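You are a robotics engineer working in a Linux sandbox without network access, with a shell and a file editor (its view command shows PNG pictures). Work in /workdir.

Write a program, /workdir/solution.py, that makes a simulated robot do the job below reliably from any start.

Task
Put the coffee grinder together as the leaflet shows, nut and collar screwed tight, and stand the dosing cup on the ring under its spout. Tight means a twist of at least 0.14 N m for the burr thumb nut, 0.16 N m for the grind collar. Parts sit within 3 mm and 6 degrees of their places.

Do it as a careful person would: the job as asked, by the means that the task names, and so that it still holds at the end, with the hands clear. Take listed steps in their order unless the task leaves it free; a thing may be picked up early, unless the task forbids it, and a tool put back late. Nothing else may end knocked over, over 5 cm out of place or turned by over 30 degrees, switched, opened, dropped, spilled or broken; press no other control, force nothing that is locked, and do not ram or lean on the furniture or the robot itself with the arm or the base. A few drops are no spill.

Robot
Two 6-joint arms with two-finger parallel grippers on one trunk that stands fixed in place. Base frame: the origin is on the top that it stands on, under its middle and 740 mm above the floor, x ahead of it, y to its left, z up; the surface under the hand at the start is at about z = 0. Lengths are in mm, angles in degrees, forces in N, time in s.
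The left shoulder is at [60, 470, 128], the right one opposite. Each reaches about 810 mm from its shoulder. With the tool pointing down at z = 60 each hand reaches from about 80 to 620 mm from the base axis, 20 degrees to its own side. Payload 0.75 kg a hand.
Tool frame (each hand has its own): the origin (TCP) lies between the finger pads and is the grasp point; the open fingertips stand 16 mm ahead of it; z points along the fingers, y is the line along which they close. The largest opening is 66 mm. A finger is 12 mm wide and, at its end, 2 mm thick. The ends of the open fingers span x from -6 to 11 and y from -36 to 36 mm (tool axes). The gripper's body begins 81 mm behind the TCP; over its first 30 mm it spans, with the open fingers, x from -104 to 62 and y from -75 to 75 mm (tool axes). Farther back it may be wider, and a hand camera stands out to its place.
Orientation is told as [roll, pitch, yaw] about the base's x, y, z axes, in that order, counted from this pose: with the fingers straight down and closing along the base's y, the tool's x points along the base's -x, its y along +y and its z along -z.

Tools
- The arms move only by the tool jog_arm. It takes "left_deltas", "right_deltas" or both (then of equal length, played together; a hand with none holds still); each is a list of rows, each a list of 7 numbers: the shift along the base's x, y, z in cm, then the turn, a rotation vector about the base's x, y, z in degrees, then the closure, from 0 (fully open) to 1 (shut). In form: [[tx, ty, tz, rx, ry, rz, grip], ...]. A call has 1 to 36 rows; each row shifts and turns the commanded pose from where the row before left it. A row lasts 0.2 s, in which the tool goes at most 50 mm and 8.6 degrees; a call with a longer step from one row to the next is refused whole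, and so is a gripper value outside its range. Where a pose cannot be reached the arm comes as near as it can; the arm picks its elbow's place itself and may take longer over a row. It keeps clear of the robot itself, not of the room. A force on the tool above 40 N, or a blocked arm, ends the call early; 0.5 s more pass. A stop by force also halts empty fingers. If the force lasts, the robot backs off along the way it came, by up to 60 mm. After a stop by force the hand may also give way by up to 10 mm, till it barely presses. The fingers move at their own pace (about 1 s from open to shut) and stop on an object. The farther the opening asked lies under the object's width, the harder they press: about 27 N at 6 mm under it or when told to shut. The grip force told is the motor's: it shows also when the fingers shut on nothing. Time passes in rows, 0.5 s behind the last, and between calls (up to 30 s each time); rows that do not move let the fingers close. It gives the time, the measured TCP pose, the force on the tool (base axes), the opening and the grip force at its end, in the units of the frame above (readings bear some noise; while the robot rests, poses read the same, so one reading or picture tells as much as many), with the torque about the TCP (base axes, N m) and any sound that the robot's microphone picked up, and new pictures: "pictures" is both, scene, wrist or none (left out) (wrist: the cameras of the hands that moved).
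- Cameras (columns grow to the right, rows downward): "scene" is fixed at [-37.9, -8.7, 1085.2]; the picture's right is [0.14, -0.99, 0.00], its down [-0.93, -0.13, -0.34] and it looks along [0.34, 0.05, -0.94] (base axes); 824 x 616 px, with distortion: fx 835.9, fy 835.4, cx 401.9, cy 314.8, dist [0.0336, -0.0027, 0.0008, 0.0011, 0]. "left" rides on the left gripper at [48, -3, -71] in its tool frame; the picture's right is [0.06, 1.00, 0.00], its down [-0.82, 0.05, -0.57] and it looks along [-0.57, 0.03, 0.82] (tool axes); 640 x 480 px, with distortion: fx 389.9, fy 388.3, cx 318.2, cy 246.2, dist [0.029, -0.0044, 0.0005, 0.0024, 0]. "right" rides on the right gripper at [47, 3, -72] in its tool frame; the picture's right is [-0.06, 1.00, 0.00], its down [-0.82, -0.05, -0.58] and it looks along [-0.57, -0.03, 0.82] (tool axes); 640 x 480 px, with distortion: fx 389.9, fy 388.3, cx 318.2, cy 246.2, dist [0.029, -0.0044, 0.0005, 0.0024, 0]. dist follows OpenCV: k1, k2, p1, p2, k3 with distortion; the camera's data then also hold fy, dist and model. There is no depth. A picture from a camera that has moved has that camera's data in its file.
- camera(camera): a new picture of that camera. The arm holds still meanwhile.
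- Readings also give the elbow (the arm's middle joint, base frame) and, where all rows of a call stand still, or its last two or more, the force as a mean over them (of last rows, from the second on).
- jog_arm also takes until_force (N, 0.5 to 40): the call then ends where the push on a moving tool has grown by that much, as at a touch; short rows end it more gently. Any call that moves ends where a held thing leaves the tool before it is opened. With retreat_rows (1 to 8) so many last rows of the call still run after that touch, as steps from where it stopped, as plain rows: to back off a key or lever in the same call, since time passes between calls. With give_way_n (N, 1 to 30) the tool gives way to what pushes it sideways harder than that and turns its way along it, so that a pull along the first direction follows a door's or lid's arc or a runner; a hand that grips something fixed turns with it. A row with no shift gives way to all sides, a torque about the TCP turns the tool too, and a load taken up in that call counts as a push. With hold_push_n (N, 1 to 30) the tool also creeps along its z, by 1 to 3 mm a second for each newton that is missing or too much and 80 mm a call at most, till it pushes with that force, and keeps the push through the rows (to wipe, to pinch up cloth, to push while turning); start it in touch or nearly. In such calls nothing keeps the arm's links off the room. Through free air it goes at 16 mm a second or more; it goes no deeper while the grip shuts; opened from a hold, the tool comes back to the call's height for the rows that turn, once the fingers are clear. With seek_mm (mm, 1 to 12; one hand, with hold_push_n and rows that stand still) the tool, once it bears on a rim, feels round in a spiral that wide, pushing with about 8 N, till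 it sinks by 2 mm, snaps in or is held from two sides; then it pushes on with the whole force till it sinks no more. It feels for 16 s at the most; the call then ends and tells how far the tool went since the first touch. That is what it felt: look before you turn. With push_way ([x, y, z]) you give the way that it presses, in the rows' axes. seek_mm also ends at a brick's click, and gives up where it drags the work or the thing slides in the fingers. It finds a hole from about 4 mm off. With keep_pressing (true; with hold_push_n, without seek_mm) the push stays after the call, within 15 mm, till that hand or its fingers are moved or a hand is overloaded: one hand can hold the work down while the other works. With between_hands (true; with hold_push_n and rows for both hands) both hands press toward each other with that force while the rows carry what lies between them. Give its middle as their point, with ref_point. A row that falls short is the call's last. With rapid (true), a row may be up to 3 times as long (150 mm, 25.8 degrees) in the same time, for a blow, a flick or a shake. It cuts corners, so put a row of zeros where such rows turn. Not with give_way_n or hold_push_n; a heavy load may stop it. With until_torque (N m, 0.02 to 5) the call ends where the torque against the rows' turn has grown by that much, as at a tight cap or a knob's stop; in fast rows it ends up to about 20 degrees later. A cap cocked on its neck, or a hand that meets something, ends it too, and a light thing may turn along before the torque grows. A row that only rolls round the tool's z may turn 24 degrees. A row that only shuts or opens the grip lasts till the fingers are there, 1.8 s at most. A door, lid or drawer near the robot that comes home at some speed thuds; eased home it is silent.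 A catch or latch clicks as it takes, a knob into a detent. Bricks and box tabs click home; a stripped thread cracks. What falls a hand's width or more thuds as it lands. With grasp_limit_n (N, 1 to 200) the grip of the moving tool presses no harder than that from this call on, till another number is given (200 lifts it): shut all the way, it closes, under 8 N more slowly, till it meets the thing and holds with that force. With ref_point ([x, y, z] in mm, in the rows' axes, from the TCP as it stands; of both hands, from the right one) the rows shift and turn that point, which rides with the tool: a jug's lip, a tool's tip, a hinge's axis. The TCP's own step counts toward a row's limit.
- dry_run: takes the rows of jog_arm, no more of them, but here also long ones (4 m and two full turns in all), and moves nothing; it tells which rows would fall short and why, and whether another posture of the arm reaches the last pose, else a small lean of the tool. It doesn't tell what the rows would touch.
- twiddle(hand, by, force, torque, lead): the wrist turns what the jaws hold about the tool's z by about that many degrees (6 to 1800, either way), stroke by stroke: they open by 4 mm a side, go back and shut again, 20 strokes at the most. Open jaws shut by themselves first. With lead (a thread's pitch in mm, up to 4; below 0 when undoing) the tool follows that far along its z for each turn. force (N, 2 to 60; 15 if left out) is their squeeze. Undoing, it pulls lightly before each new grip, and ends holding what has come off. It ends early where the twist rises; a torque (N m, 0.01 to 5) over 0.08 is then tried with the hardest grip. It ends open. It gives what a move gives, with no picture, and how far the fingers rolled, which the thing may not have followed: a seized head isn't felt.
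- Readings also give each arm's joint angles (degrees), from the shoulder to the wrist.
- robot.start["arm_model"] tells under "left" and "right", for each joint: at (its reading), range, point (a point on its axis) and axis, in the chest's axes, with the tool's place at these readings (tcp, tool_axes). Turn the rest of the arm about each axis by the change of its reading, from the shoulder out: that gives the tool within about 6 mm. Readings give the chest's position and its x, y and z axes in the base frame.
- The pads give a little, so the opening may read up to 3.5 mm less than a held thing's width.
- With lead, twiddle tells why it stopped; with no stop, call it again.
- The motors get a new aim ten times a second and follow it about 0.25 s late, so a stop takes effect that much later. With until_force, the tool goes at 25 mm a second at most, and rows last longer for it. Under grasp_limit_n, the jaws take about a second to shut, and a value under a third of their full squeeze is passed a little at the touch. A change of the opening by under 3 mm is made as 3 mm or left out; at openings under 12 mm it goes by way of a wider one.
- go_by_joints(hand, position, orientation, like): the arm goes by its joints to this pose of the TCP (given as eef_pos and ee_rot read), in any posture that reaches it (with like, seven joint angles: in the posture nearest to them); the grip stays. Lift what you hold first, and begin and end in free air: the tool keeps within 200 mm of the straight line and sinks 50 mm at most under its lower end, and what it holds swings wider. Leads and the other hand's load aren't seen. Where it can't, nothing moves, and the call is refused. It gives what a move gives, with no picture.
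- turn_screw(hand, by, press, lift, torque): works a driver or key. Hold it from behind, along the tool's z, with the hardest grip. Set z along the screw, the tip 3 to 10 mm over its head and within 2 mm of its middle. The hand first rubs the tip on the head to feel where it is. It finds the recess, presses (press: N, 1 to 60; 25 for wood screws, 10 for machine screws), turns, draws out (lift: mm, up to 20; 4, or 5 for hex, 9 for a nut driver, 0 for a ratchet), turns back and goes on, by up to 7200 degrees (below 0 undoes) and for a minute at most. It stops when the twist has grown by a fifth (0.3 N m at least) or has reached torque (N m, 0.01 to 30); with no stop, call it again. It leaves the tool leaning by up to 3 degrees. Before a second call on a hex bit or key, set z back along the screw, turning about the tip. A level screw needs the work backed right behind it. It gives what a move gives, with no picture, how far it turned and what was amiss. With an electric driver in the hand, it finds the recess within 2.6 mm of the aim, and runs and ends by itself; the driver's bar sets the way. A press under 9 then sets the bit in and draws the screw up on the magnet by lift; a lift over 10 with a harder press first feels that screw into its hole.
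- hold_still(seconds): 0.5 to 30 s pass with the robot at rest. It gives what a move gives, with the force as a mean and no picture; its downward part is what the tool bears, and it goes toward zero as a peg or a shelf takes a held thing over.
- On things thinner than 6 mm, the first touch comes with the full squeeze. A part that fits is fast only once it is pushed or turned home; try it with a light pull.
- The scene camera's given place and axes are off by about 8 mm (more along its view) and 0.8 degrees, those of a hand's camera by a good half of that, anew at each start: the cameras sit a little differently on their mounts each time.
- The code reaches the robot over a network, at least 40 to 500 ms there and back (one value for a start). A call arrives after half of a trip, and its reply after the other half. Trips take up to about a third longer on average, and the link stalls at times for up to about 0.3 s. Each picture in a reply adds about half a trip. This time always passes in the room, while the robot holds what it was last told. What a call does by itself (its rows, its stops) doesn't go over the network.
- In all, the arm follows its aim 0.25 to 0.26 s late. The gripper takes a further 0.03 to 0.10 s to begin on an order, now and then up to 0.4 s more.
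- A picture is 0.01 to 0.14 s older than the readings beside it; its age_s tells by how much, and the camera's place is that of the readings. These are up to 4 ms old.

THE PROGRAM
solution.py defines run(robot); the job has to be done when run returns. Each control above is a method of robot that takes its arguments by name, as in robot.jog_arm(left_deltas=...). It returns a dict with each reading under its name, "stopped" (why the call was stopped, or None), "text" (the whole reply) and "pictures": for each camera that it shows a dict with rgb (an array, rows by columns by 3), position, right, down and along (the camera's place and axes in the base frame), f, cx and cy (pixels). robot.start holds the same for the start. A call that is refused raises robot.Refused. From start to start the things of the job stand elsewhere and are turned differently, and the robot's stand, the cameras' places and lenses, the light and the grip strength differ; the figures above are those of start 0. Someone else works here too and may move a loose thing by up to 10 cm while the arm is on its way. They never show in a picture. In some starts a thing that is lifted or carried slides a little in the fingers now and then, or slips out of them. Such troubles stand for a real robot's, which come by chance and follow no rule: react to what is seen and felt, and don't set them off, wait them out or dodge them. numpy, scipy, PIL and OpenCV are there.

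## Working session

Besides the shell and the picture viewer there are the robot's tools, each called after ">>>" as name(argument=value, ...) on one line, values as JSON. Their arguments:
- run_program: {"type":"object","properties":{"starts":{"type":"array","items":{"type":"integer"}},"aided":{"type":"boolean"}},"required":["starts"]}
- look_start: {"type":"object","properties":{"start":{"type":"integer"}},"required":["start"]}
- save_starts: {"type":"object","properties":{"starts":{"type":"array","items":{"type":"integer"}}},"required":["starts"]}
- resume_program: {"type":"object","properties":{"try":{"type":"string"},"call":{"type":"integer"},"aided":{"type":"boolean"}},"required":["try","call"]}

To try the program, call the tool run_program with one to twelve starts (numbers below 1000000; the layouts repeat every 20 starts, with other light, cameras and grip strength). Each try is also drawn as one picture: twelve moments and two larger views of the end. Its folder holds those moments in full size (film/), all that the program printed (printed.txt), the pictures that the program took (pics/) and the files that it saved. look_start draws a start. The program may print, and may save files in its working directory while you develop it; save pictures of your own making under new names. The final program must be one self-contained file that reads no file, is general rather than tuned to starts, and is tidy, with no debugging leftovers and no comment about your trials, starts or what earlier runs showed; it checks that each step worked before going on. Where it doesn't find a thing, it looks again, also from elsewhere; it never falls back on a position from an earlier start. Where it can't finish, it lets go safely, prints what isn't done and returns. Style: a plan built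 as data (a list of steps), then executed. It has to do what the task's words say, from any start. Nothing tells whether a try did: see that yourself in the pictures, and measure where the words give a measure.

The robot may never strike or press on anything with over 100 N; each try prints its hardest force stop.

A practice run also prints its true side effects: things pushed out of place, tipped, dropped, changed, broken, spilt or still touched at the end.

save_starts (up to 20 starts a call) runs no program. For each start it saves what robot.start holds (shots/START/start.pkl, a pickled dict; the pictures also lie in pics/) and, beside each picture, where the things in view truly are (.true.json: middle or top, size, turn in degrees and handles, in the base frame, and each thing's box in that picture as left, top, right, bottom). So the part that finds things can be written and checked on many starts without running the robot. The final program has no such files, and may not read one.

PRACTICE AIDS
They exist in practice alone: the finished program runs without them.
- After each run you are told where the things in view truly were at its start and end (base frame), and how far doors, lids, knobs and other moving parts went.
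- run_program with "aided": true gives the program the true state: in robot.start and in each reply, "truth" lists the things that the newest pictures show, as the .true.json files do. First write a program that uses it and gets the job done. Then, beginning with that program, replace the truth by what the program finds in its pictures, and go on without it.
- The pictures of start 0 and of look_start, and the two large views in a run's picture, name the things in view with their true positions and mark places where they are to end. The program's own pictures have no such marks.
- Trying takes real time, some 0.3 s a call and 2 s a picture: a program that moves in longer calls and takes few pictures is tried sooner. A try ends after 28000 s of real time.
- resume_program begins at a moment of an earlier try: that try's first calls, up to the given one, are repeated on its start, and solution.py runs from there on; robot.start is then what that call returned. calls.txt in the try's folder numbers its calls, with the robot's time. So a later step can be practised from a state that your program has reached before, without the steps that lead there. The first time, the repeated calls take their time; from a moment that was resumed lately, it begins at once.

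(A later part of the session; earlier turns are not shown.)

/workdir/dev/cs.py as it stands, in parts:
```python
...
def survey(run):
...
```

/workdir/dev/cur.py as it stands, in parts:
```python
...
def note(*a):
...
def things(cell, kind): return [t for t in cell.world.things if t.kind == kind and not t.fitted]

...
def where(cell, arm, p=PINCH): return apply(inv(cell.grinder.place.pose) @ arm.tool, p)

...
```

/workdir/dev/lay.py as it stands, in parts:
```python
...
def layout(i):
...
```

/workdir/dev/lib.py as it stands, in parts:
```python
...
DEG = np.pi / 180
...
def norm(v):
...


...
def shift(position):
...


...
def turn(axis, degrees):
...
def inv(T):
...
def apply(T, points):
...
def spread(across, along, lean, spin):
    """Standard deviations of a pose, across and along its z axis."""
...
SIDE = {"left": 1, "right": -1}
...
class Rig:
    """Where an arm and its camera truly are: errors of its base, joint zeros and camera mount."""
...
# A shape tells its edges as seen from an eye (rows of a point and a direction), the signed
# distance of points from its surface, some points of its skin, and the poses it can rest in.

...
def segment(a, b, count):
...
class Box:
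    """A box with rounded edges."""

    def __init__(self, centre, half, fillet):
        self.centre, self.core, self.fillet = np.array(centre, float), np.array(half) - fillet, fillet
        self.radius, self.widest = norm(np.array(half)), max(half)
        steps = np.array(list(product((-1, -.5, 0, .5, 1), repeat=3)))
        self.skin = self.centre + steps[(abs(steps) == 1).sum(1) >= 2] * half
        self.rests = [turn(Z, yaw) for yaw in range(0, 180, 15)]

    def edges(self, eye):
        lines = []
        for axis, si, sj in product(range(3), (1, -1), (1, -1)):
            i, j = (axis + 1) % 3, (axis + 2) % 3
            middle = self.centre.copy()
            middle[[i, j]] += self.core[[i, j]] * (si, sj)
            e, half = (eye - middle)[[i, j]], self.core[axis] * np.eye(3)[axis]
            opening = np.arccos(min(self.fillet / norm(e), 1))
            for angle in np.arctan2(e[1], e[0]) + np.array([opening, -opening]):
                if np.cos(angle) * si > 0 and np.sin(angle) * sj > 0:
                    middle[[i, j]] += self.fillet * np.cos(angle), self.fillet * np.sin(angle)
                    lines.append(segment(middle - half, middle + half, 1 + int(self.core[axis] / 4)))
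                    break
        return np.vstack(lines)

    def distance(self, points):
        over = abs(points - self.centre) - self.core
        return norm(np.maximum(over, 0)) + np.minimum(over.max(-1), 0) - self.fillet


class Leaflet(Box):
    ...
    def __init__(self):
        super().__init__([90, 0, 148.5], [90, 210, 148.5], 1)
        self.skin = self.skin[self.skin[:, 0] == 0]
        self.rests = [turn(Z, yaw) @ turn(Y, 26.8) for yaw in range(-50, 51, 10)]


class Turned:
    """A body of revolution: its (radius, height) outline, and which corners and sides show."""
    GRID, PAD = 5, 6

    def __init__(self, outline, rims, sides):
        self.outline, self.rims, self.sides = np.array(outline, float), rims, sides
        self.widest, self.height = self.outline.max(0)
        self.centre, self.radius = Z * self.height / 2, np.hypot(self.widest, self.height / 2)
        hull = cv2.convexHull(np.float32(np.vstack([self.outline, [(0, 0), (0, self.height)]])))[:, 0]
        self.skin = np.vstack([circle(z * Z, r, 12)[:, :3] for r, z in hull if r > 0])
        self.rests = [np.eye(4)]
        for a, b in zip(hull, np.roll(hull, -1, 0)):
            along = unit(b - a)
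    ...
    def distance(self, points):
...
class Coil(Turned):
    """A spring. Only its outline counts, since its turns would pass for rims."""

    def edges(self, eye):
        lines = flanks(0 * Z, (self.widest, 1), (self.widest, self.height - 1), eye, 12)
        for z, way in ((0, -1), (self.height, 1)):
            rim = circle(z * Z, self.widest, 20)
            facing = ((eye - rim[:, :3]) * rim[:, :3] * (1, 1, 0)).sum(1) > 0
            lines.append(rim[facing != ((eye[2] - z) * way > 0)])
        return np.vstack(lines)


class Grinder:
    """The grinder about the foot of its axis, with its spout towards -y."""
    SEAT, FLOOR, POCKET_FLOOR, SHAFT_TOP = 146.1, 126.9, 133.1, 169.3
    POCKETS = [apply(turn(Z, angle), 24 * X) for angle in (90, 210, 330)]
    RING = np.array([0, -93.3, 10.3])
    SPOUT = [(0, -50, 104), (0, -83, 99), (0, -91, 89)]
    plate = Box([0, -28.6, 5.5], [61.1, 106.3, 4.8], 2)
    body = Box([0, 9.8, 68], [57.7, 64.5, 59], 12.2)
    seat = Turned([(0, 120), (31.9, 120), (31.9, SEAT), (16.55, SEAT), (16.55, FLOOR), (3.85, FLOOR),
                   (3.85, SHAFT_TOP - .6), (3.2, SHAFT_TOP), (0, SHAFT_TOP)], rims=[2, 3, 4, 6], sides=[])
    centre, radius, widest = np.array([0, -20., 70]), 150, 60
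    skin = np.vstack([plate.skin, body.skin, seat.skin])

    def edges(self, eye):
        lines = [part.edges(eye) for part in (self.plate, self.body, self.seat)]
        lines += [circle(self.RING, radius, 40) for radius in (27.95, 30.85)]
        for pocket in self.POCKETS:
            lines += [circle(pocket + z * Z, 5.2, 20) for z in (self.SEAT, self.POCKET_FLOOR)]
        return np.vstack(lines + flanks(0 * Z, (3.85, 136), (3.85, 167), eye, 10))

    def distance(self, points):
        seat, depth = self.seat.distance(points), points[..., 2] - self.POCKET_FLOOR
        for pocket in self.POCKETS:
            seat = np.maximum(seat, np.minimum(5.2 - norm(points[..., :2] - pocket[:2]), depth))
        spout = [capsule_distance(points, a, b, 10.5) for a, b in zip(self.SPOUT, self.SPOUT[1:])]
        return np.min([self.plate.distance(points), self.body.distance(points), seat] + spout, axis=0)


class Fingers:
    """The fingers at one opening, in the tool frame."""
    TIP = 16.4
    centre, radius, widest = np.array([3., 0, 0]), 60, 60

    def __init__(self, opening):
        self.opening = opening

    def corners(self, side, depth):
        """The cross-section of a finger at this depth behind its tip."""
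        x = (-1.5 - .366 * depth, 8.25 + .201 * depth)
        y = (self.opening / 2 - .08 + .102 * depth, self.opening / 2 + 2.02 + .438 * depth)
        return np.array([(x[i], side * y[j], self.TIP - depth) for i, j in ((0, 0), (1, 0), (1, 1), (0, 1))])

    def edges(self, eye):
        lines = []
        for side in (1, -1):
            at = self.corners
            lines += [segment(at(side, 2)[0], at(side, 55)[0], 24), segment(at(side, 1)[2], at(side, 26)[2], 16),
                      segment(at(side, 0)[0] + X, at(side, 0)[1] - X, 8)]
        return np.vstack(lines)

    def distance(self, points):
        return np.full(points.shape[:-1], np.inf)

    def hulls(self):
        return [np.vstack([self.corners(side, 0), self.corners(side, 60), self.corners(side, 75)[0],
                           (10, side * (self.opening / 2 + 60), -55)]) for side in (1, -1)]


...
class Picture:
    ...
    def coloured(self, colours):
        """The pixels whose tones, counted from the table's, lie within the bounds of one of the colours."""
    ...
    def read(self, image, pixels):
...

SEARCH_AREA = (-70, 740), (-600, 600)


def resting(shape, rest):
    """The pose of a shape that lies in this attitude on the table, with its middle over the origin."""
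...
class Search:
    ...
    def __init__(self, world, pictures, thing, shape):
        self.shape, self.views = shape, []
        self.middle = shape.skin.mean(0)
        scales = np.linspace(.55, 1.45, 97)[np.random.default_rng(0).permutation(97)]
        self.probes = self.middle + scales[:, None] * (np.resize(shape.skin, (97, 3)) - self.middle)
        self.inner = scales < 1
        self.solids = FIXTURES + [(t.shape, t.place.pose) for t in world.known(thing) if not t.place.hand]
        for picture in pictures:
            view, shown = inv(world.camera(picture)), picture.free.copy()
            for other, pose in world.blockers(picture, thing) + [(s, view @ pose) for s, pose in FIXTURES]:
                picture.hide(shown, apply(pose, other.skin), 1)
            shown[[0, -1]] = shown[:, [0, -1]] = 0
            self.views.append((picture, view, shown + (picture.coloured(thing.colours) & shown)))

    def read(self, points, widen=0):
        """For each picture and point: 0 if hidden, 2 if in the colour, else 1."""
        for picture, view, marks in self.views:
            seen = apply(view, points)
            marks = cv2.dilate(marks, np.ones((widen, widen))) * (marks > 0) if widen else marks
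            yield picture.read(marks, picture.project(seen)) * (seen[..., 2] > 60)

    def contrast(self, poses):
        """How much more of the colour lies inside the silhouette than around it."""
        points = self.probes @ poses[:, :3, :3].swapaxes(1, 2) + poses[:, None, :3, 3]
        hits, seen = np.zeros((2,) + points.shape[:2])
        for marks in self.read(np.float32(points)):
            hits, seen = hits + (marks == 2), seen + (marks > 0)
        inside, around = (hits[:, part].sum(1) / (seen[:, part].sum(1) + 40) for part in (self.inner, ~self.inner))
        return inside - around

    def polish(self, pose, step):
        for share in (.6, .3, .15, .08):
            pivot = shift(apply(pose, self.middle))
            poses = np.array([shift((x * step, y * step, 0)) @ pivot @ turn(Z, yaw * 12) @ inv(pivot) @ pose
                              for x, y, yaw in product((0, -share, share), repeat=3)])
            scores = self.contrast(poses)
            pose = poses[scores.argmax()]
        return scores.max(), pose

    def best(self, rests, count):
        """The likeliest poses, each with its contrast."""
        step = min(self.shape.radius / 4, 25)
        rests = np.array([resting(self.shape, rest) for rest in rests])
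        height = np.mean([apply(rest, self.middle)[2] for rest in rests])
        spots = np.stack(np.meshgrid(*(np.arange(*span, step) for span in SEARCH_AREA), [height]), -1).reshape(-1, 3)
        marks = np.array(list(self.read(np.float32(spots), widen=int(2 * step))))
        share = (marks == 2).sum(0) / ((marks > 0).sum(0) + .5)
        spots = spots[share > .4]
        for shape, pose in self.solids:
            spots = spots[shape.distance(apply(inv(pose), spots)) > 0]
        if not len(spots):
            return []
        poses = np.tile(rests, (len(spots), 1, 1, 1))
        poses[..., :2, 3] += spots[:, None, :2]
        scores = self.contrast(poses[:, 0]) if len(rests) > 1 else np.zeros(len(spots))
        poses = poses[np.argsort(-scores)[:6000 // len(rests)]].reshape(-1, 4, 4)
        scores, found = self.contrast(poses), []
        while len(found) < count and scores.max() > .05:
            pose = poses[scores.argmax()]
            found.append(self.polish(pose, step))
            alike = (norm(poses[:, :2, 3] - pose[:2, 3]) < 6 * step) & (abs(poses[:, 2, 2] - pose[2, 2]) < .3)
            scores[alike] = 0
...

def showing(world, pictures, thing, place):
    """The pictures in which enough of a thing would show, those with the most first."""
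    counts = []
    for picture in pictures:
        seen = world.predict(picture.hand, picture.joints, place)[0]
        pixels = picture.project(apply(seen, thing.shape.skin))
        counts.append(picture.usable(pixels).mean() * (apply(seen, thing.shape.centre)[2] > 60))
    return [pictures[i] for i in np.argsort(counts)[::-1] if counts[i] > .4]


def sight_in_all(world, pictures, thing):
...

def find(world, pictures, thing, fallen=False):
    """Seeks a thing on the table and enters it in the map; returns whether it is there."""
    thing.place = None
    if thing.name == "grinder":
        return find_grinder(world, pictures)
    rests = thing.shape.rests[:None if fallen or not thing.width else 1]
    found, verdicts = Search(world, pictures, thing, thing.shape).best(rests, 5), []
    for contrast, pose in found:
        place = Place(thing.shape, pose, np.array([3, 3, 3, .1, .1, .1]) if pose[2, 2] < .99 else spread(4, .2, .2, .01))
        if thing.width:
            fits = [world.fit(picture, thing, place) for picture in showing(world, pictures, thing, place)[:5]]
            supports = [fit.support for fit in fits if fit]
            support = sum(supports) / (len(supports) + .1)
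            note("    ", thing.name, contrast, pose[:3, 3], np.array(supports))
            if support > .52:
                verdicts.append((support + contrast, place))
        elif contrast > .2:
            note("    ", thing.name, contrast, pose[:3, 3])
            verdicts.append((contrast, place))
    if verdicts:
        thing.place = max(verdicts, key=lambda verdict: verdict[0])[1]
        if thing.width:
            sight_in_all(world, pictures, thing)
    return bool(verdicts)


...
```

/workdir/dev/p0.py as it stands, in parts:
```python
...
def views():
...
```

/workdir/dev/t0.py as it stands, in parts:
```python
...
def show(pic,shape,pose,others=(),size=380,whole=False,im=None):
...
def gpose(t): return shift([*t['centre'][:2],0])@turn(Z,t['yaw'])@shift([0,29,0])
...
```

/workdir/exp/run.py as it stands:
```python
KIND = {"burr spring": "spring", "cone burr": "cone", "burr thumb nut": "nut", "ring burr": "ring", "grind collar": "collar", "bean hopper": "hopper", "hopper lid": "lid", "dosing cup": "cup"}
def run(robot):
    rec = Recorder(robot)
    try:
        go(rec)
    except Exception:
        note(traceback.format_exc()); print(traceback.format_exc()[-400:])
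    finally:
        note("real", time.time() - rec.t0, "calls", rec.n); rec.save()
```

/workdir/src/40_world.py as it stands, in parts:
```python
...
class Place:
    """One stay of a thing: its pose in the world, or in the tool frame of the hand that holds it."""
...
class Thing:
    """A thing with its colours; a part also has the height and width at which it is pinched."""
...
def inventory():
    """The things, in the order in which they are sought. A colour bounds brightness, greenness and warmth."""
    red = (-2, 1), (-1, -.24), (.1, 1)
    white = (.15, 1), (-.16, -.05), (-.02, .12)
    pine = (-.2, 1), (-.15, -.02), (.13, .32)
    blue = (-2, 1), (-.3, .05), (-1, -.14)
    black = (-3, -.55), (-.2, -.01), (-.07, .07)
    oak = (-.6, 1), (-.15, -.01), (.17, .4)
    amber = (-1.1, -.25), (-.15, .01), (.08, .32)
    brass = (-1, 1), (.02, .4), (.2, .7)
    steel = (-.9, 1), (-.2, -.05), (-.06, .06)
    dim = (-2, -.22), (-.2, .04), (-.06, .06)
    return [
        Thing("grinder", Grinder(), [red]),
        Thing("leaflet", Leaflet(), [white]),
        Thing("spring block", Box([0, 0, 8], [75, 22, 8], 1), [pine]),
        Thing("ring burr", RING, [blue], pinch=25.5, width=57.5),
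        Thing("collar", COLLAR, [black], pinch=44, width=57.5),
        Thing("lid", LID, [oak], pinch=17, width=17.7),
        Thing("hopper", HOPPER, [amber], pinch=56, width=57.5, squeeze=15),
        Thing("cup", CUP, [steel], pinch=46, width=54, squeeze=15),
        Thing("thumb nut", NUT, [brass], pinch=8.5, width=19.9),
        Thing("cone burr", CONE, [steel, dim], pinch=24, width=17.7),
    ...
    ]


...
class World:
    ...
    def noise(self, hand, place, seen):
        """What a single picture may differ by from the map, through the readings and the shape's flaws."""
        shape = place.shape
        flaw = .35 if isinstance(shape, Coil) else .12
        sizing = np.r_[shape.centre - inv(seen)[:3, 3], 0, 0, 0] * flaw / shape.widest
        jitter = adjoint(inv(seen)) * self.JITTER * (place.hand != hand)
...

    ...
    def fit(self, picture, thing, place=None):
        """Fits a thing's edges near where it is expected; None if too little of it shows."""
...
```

View /workdir/pics/a.png

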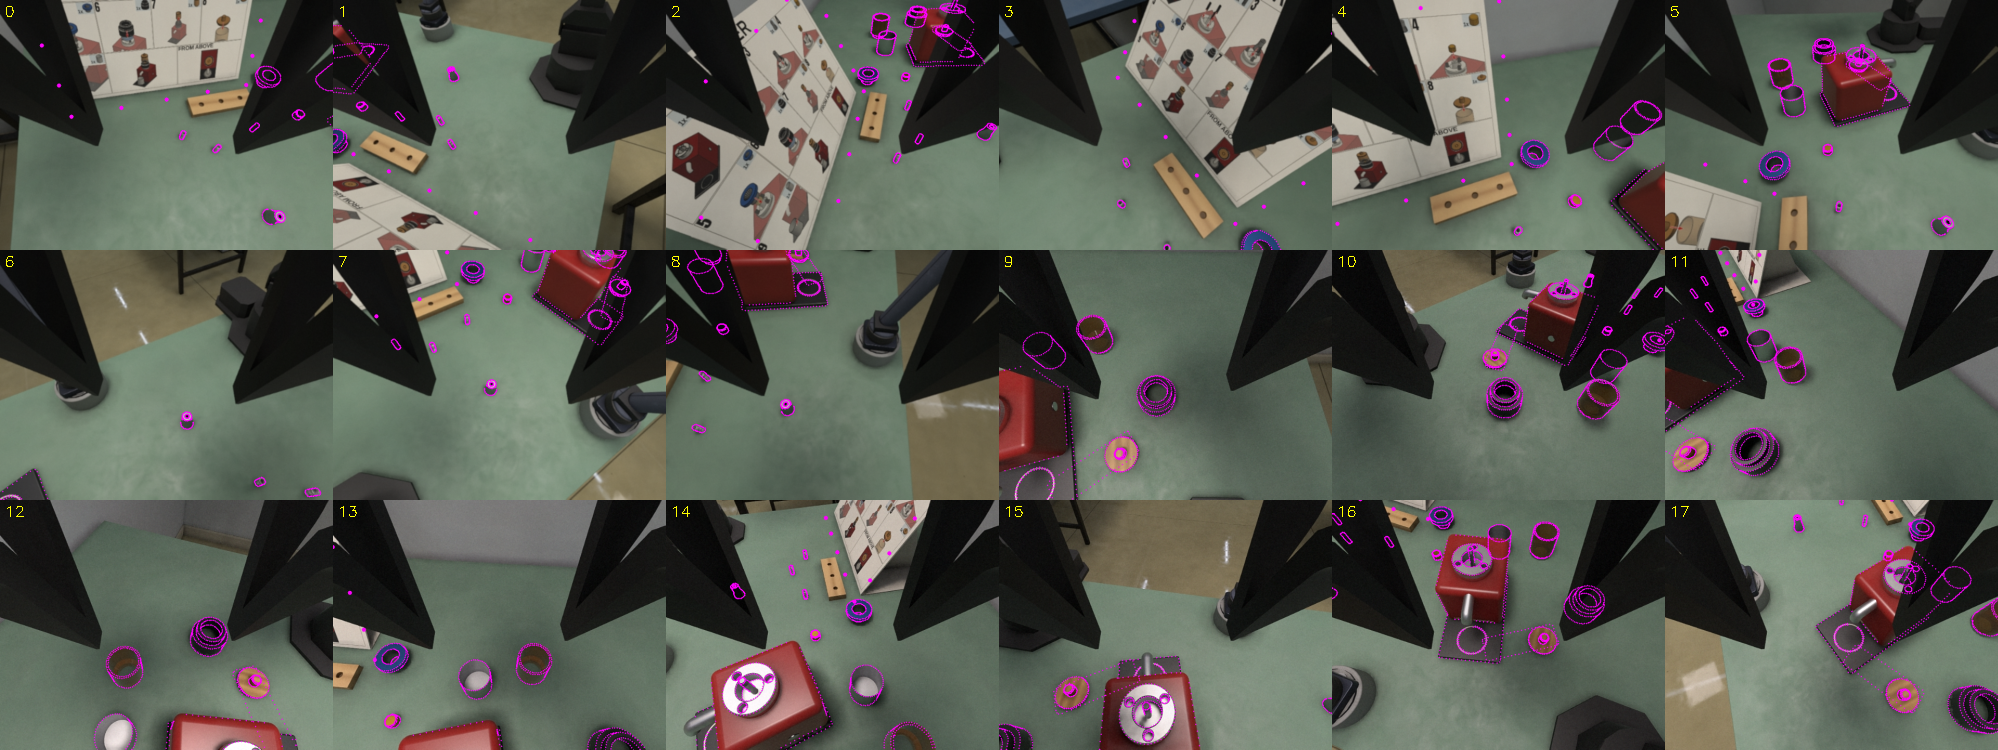

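```bash
cd /workdir; python3 - <<'E'
p='src/20_shapes.py';s=open(p).read()
s=s.replace('''    """A box with rounded edges."""
''','''    """A box with rounded edges."""
    flaw = 1.5
''')
s=s.replace('''range(-50, 51, 10)]
''','''range(-50, 51, 10)]

    def edges(self, eye):
        corners = np.array([(0, -210, 0), (0, 210, 0), (0, 210, 297), (0, -210, 297)])
        return np.vstack([segment(a, b, 40) for a, b in zip(corners, np.roll(corners, 1, 0))])
''')
s=s.replace("    GRID, PAD = 5, 6\n","    GRID, PAD = 5, 6\n    flaw = .12\n")
s=s.replace('''would pass for rims."""
''','''would pass for rims."""
    flaw = .35
''')
s=s.replace("centre, radius, widest = np.array([0, -20., 70]), 150, 60","centre, radius, widest, flaw = np.array([0, -20., 70]), 150, 60, .12")
s=s.replace("centre, radius, widest = np.array([3., 0, 0]), 60, 60","centre, radius, widest, flaw = np.array([3., 0, 0]), 60, 60, .12")
s=s.replace("points of its skin, and the poses it can rest in.","points of its skin, the attitudes it can rest in,\n# and how far its sizes may be off (flaw).")
open(p,'w').write(s)
p='src/40_world.py';s=open(p).read()
s=s.replace("        shape = place.shape\n        flaw = .35 if isinstance(shape, Coil) else .12\n","        shape, flaw = place.shape, place.shape.flaw\n")
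b='''        Thing("spring block", Box([0, 0, 8], [75, 22, 8], 1), [pine]),\n'''
s=s.replace(b,'').replace('''        Thing("hopper",''',b+'''        Thing("hopper",''')
open(p,'w').write(s)
p='src/55_finding.py';s=open(p).read()
s=s.replace('''            self.views.append((picture, view, shown + (picture.coloured(thing.colours) & shown)))
''','''            marks = np.where(picture.coloured(thing.colours), HIT, np.where(picture.coloured([TABLE]), BARE, OTHER))
            self.views.append((picture, view, np.uint8(marks * shown)))
''')
s=s.replace('''SEARCH_AREA = (-70, 740), (-600, 600)
''','''SEARCH_AREA = (-70, 740), (-600, 600)
TABLE = (-.6, .4), (-.05, .05), (-.06, .06)
HIDDEN, OTHER, BARE, HIT = range(4)
''')
s=s.replace('''        """For each picture and point: 0 if hidden, 2 if in the colour, else 1."""''','''        """What each picture shows at the points."""''')
a=s.index('    def contrast');b=s.index('def showing')
s=s[:a]+'''    def contrast(self, poses):
        """How much more of the colour lies inside the silhouette than around it, where the table should show."""
        points = np.float32(self.probes @ poses[:, :3, :3].swapaxes(1, 2) + poses[:, None, :3, 3])
        worth = np.where(self.inner[:, None], (0, 0, 0, 1), (0, -.4, 0, -1))
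        total, seen = np.zeros((2,) + points.shape[:2])
        for marks in self.read(points):
            total, seen = total + worth[range(len(worth)), marks], seen + (marks != HIDDEN)
        return sum(total[:, part].sum(1) / (seen[:, part].sum(1) + 40) for part in (self.inner, ~self.inner))

    def polish(self, pose, step):
        for share in (.6, .6, .3, .3, .15):
            pivot = shift(apply(pose, self.middle))
            poses = np.array([shift((x * step, y * step, 0)) @ pivot @ turn(Z, yaw * 12) @ inv(pivot) @ pose
                              for x, y, yaw in product((0, -share, share), repeat=3)])
            scores = self.contrast(poses)
            pose = poses[scores.argmax()]
        return scores.max(), pose

    def best(self, rests, count):
        """The likeliest poses, each with its contrast."""
        step = .9 * self.shape.radius ** .5
        rests = np.array([resting(self.shape, rest) for rest in rests])
        height = np.mean([apply(rest, self.middle)[2] for rest in rests])
        spots = np.stack(np.meshgrid(*(np.arange(*span, step) for span in SEARCH_AREA), [height]), -1).reshape(-1, 3)
        marks = np.array(list(self.read(np.float32(spots), widen=int(2 * step))))
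        spots = spots[(marks == HIT).sum(0) > .4 * (marks != HIDDEN).sum(0) + .3]
        for shape, pose in self.solids:
            spots = spots[shape.distance(apply(inv(pose), spots)) > 0]
        if not len(spots):
            return []
        poses = np.tile(rests, (len(spots), 1, 1, 1))
        poses[..., :2, 3] += spots[:, None, :2]
        scores = np.max([self.contrast(poses[:, k]) for k in range(0, len(rests), 1 + len(rests) // 3)], axis=0)
        poses = poses[np.argsort(-scores)[:150]].reshape(-1, 4, 4)
        scores, found = self.contrast(poses), []
        while len(found) < count and scores.max() > .05:
            pose = poses[scores.argmax()]
            found.append(self.polish(pose, step))
            near = norm(poses[:, :2, 3] - pose[:2, 3]) < 1.5 * self.shape.radius
            scores[near & (abs(poses[:, 2, 2] - pose[2, 2]) < .3)] = 0
        return sorted(found, key=lambda entry: -entry[0])


'''+s[b:]
a=s.index('    for contrast, pose in found:')
s=s[:a]+'''    for contrast, pose in found:
        place = Place(thing.shape, pose, sigma_at_rest(thing, pose))
        fits = list(filter(None, (world.fit(picture, thing, place)
                                  for picture in showing(world, pictures, thing, place)[:5])))
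        support = sum(fit.support * fit.count for fit in fits) / (sum(fit.count for fit in fits) + 15)
        note("    ", thing.name, contrast, pose[:3, 3], support, np.array([f.support for f in fits]))
        if support > .5 or not thing.width and contrast > .25:
            verdicts.append((support + contrast, place))
    if verdicts:
        thing.place = max(verdicts, key=lambda verdict: verdict[0])[1]
        sight_in_all(world, pictures, thing)
    return bool(verdicts)
'''
s=s.replace('''def find(world''','''def sigma_at_rest(thing, pose):
    if not thing.width:
        return np.array([8, 8, 4, 1 * DEG, 1 * DEG, 3 * DEG])
    return spread(4, .2, .2, .01) if abs(pose[2, 2]) > .99 else spread(3, 3, 6, .01)


def find(world''')
s=s.replace("counts[i] > .4]","counts[i] > .3]")
open(p,'w').write(s)
E
python3 build.py; cd dev; export OMP_NUM_THREADS=1; python3 fd.py; cat > fd4.py <<'E'
from cs import *
import lib
W,pics=survey(glob.glob('/workdir/runs/02[56]_start'+sys.argv[1])[0]);old=W.adjust
def adj(n=2):
    old(n);G=W.things['grinder'].place;print(W.sights[-1].hand[0],G.pose[:2,3],*[(W.rigs[h].errors/Rig.SIGMA)[[0,1,2,5,6,9,10,11]].round(1) for h in SIDE])
W.adjust=adj;find(W,pics,W.things['grinder']);print(gpose(layout(int(sys.argv[1]))[0])[:2,3])
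E
python3 fd4.py 35
```

```text
20 13s gri 2/0 lea 1/0 rin 3 col 2 lid 2 blo 2/0 hop 1 cup 1 nut 2 con 3 spr 2 spr 2 spr 3
21 15s gri 6/-0 lea 4/0 rin 5 col 6 lid 5 blo 5/0 hop 7 cup 6 nut 5 con 5 spr 3 spr 4 spr 4
22 15s gri 6/1 lea 7/1 rin 7 col 2 lid 4 blo 7/0 hop 4 cup 5 nut 9 con 6 spr 6 spr 5 spr 6
23 12s gri 7/-1 lea 6/-1 rin 4 col 7 lid 8 blo 5/-0 hop 9 cup 6 nut 5 con 5 spr 8 spr 5 spr 5
24 18s gri 7/-0 lea 8/0 rin 6 col 6 lid 5 blo 6/-0 hop 5 cup 6 nut 6 con 6 spr 6 spr 7 spr 7
25 11s gri 5/0 lea 5/0 rin 6 col 4 lid 4 blo 4/0 hop 4 cup 5 nut 5 con 6 spr 5 spr 3 spr 4
26 11s gri 2/-0 lea 3/-0 rin 3 col 1 lid 1 blo 2/0 hop 2 cup 1 nut 2 con 3 spr 3 spr 3 spr 3
27 14s gri 3/0 lea 5/-0 rin 2 col 3 lid 4 blo 3/-0 hop 4 cup 4 nut 3 con 4 spr 3 spr 3 spr 3
28 12s gri 7/1 lea 9/1 rin 8 col 4 lid 5 blo 8/1 hop 3 cup 5 nut 5 con 4 spr 8 spr 8 spr 7
29 14s gri 5/0 lea 7/0 rin 5 col 4 lid 3 blo 6/-0 hop 4 cup 2 nut 5 con 6 spr 7 spr 6 spr 5
30 11s gri 5/0 lea 7/0 rin 4 col 6 lid 7 blo 5/0 hop 6 cup 8 nut 4 con 5 spr 6 spr 5 spr 6
31 12s gri 4/0 lea 4/-0 rin 5 col 5 lid 4 blo 5/0 hop 5 cup 6 nut 7 con 6 spr 6 spr 5 spr 4
32 15s gri 2/1 lea 8/1 rin 2 col 6 lid 6 blo 5/1 hop 3 cup 5 nut 1 con 1 spr 5 spr 5 spr 4
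33 11s gri 6/-0 lea 5/-0 rin 6 col 6 lid 6 blo 4/-0 hop 6 cup 6 nut 5 con 5 spr 6 spr 5 spr 6
34 11s gri 4/0 lea 4/0 rin 3 col 3 lid 5 blo 3/0 hop 4 cup 4 nut 3 con 3 spr 4 spr 4 spr 3
35 14s gri 15/-0 lea 10/-0 rin 12 col 15 lid 15 blo 11/-0 hop 15 cup 13 nut 13 con 13 spr 13 spr 14 spr 11
36 15s gri 7/-0 lea 7/0 rin 7 col 6 lid 4 blo 6/0 hop 8 cup 5 nut 5 con 6 spr 6 spr 5 spr 5
37 10s gri 5/0 lea 5/0 rin 7 col 5 lid 6 blo 5/0 hop 5 cup 4 nut 6 con 6 spr 5 spr 5 spr 4
38 11s gri 2/1 lea 4/1 rin 3 col 4 lid 4 blo 3/1 hop 4 cup 3 nut 4 con 2 spr 2 spr 4 spr 3
39 11s gri 9/0 lea 7/-1 rin 8 col 7 lid 8 blo 7/0 hop 8 cup 9 nut 7 con 8 spr 7 spr 8 spr 7
r [ 254.78 -128.9 ] [0. 0. 0. 0. 0. 0. 0. 0.] [0.  0.  0.4 0.  0.  0.1 0.8 0.1]
r [ 259.42 -139.29] [0. 0. 0. 0. 0. 0. 0. 0.] [0.  0.1 0.4 0.1 0.1 0.6 0.5 2.9]
r [ 259.52 -139.31] [0. 0. 0. 0. 0. 0. 0. 0.] [0.  0.1 0.8 0.1 0.1 0.5 0.3 2.9]
l [ 253.53 -139.04] [ 0.1  0.5  0.8 -0.5 -0.7 -2.3  0.4  2. ] [-0.  -0.5  0.7  0.6  0.8  0.5  0.4  2.9]
r [ 251.84 -138.  ] [ 0.1  0.4  1.2 -0.5 -0.6 -2.3  0.9  2. ] [-0.1 -0.4  0.7  0.8  1.   0.5  0.3  2.9]
r [ 252.43 -136.97] [ 0.2  0.5  1.2 -0.4 -0.6 -2.3  0.9  2.1] [-0.2 -0.4  1.   0.9  1.2  0.5  0.2  2.9]
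r [ 252.44 -136.95] [ 0.2  0.5  1.2 -0.4 -0.6 -2.3  0.9  2.1] [-0.2 -0.4  1.   0.9  1.2  0.5  0.2  2.9]
[ 269.01 -143.49]
```

```bash
cd /workdir && ls && wc -l src/*.py exp/*.py && cat build.py mk.sh lg.sh
```

```text
build.py
dev
exp
lg.sh
log.txt
mk.sh
pics
runs
shots
solution.py
src
src_s3
start0
  164 src/10_geometry.py
  206 src/20_shapes.py
  192 src/30_vision.py
  167 src/40_world.py
  277 src/50_motion.py
  145 src/55_finding.py
   39 src/60_skills.py
   30 exp/e1.py
   16 exp/e10.py
   14 exp/e11.py
   18 exp/e12.py
   22 exp/e13.py
   11 exp/e14.py
   26 exp/e2.py
   12 exp/e3.py
   14 exp/e4.py
   10 exp/e5.py
   20 exp/e6.py
   13 exp/e7.py
   33 exp/e8.py
   13 exp/e9.py
  129 exp/lab.py
   18 exp/rec.py
    9 exp/run.py
 1598 total
"build.py [exp.py]: concatenates src/*.py to lib.py and to solution.py (with an experiment appended, if given)"
import sys,glob
src=''.join(open(f).read() for f in sorted(glob.glob('/workdir/src/*.py')))
open('/workdir/dev/lib.py','w').write(src)
if len(sys.argv)>1:
    extra='' if sys.argv[1]=='final' else ''.join('\n\n'+open(f).read() for f in sys.argv[1:])
    open('/workdir/solution.py','w').write(src+extra)
#!/bin/sh
# mk.sh eN : dev build; solution.py becomes a stub that imports dev/cur.py (so state can be pickled)
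cd /workdir; python3 build.py exp/rec.py exp/run.py exp/lab.py exp/$1.py && mv solution.py dev/cur.py && (cd /tmp; python3 -B -c "import sys;sys.path.insert(0,'/workdir/dev');import cur")
printf 'import sys\nsys.path.insert(0, "/workdir/dev")\nfrom cur import run\n' > solution.py
#!/bin/sh
cat /workdir/runs/$1*/log.txt | tr -s ' ' | sed 's/np.float64//g;s/((/(/g;s/), /, /g' | cut -c1-${2:-200}
```

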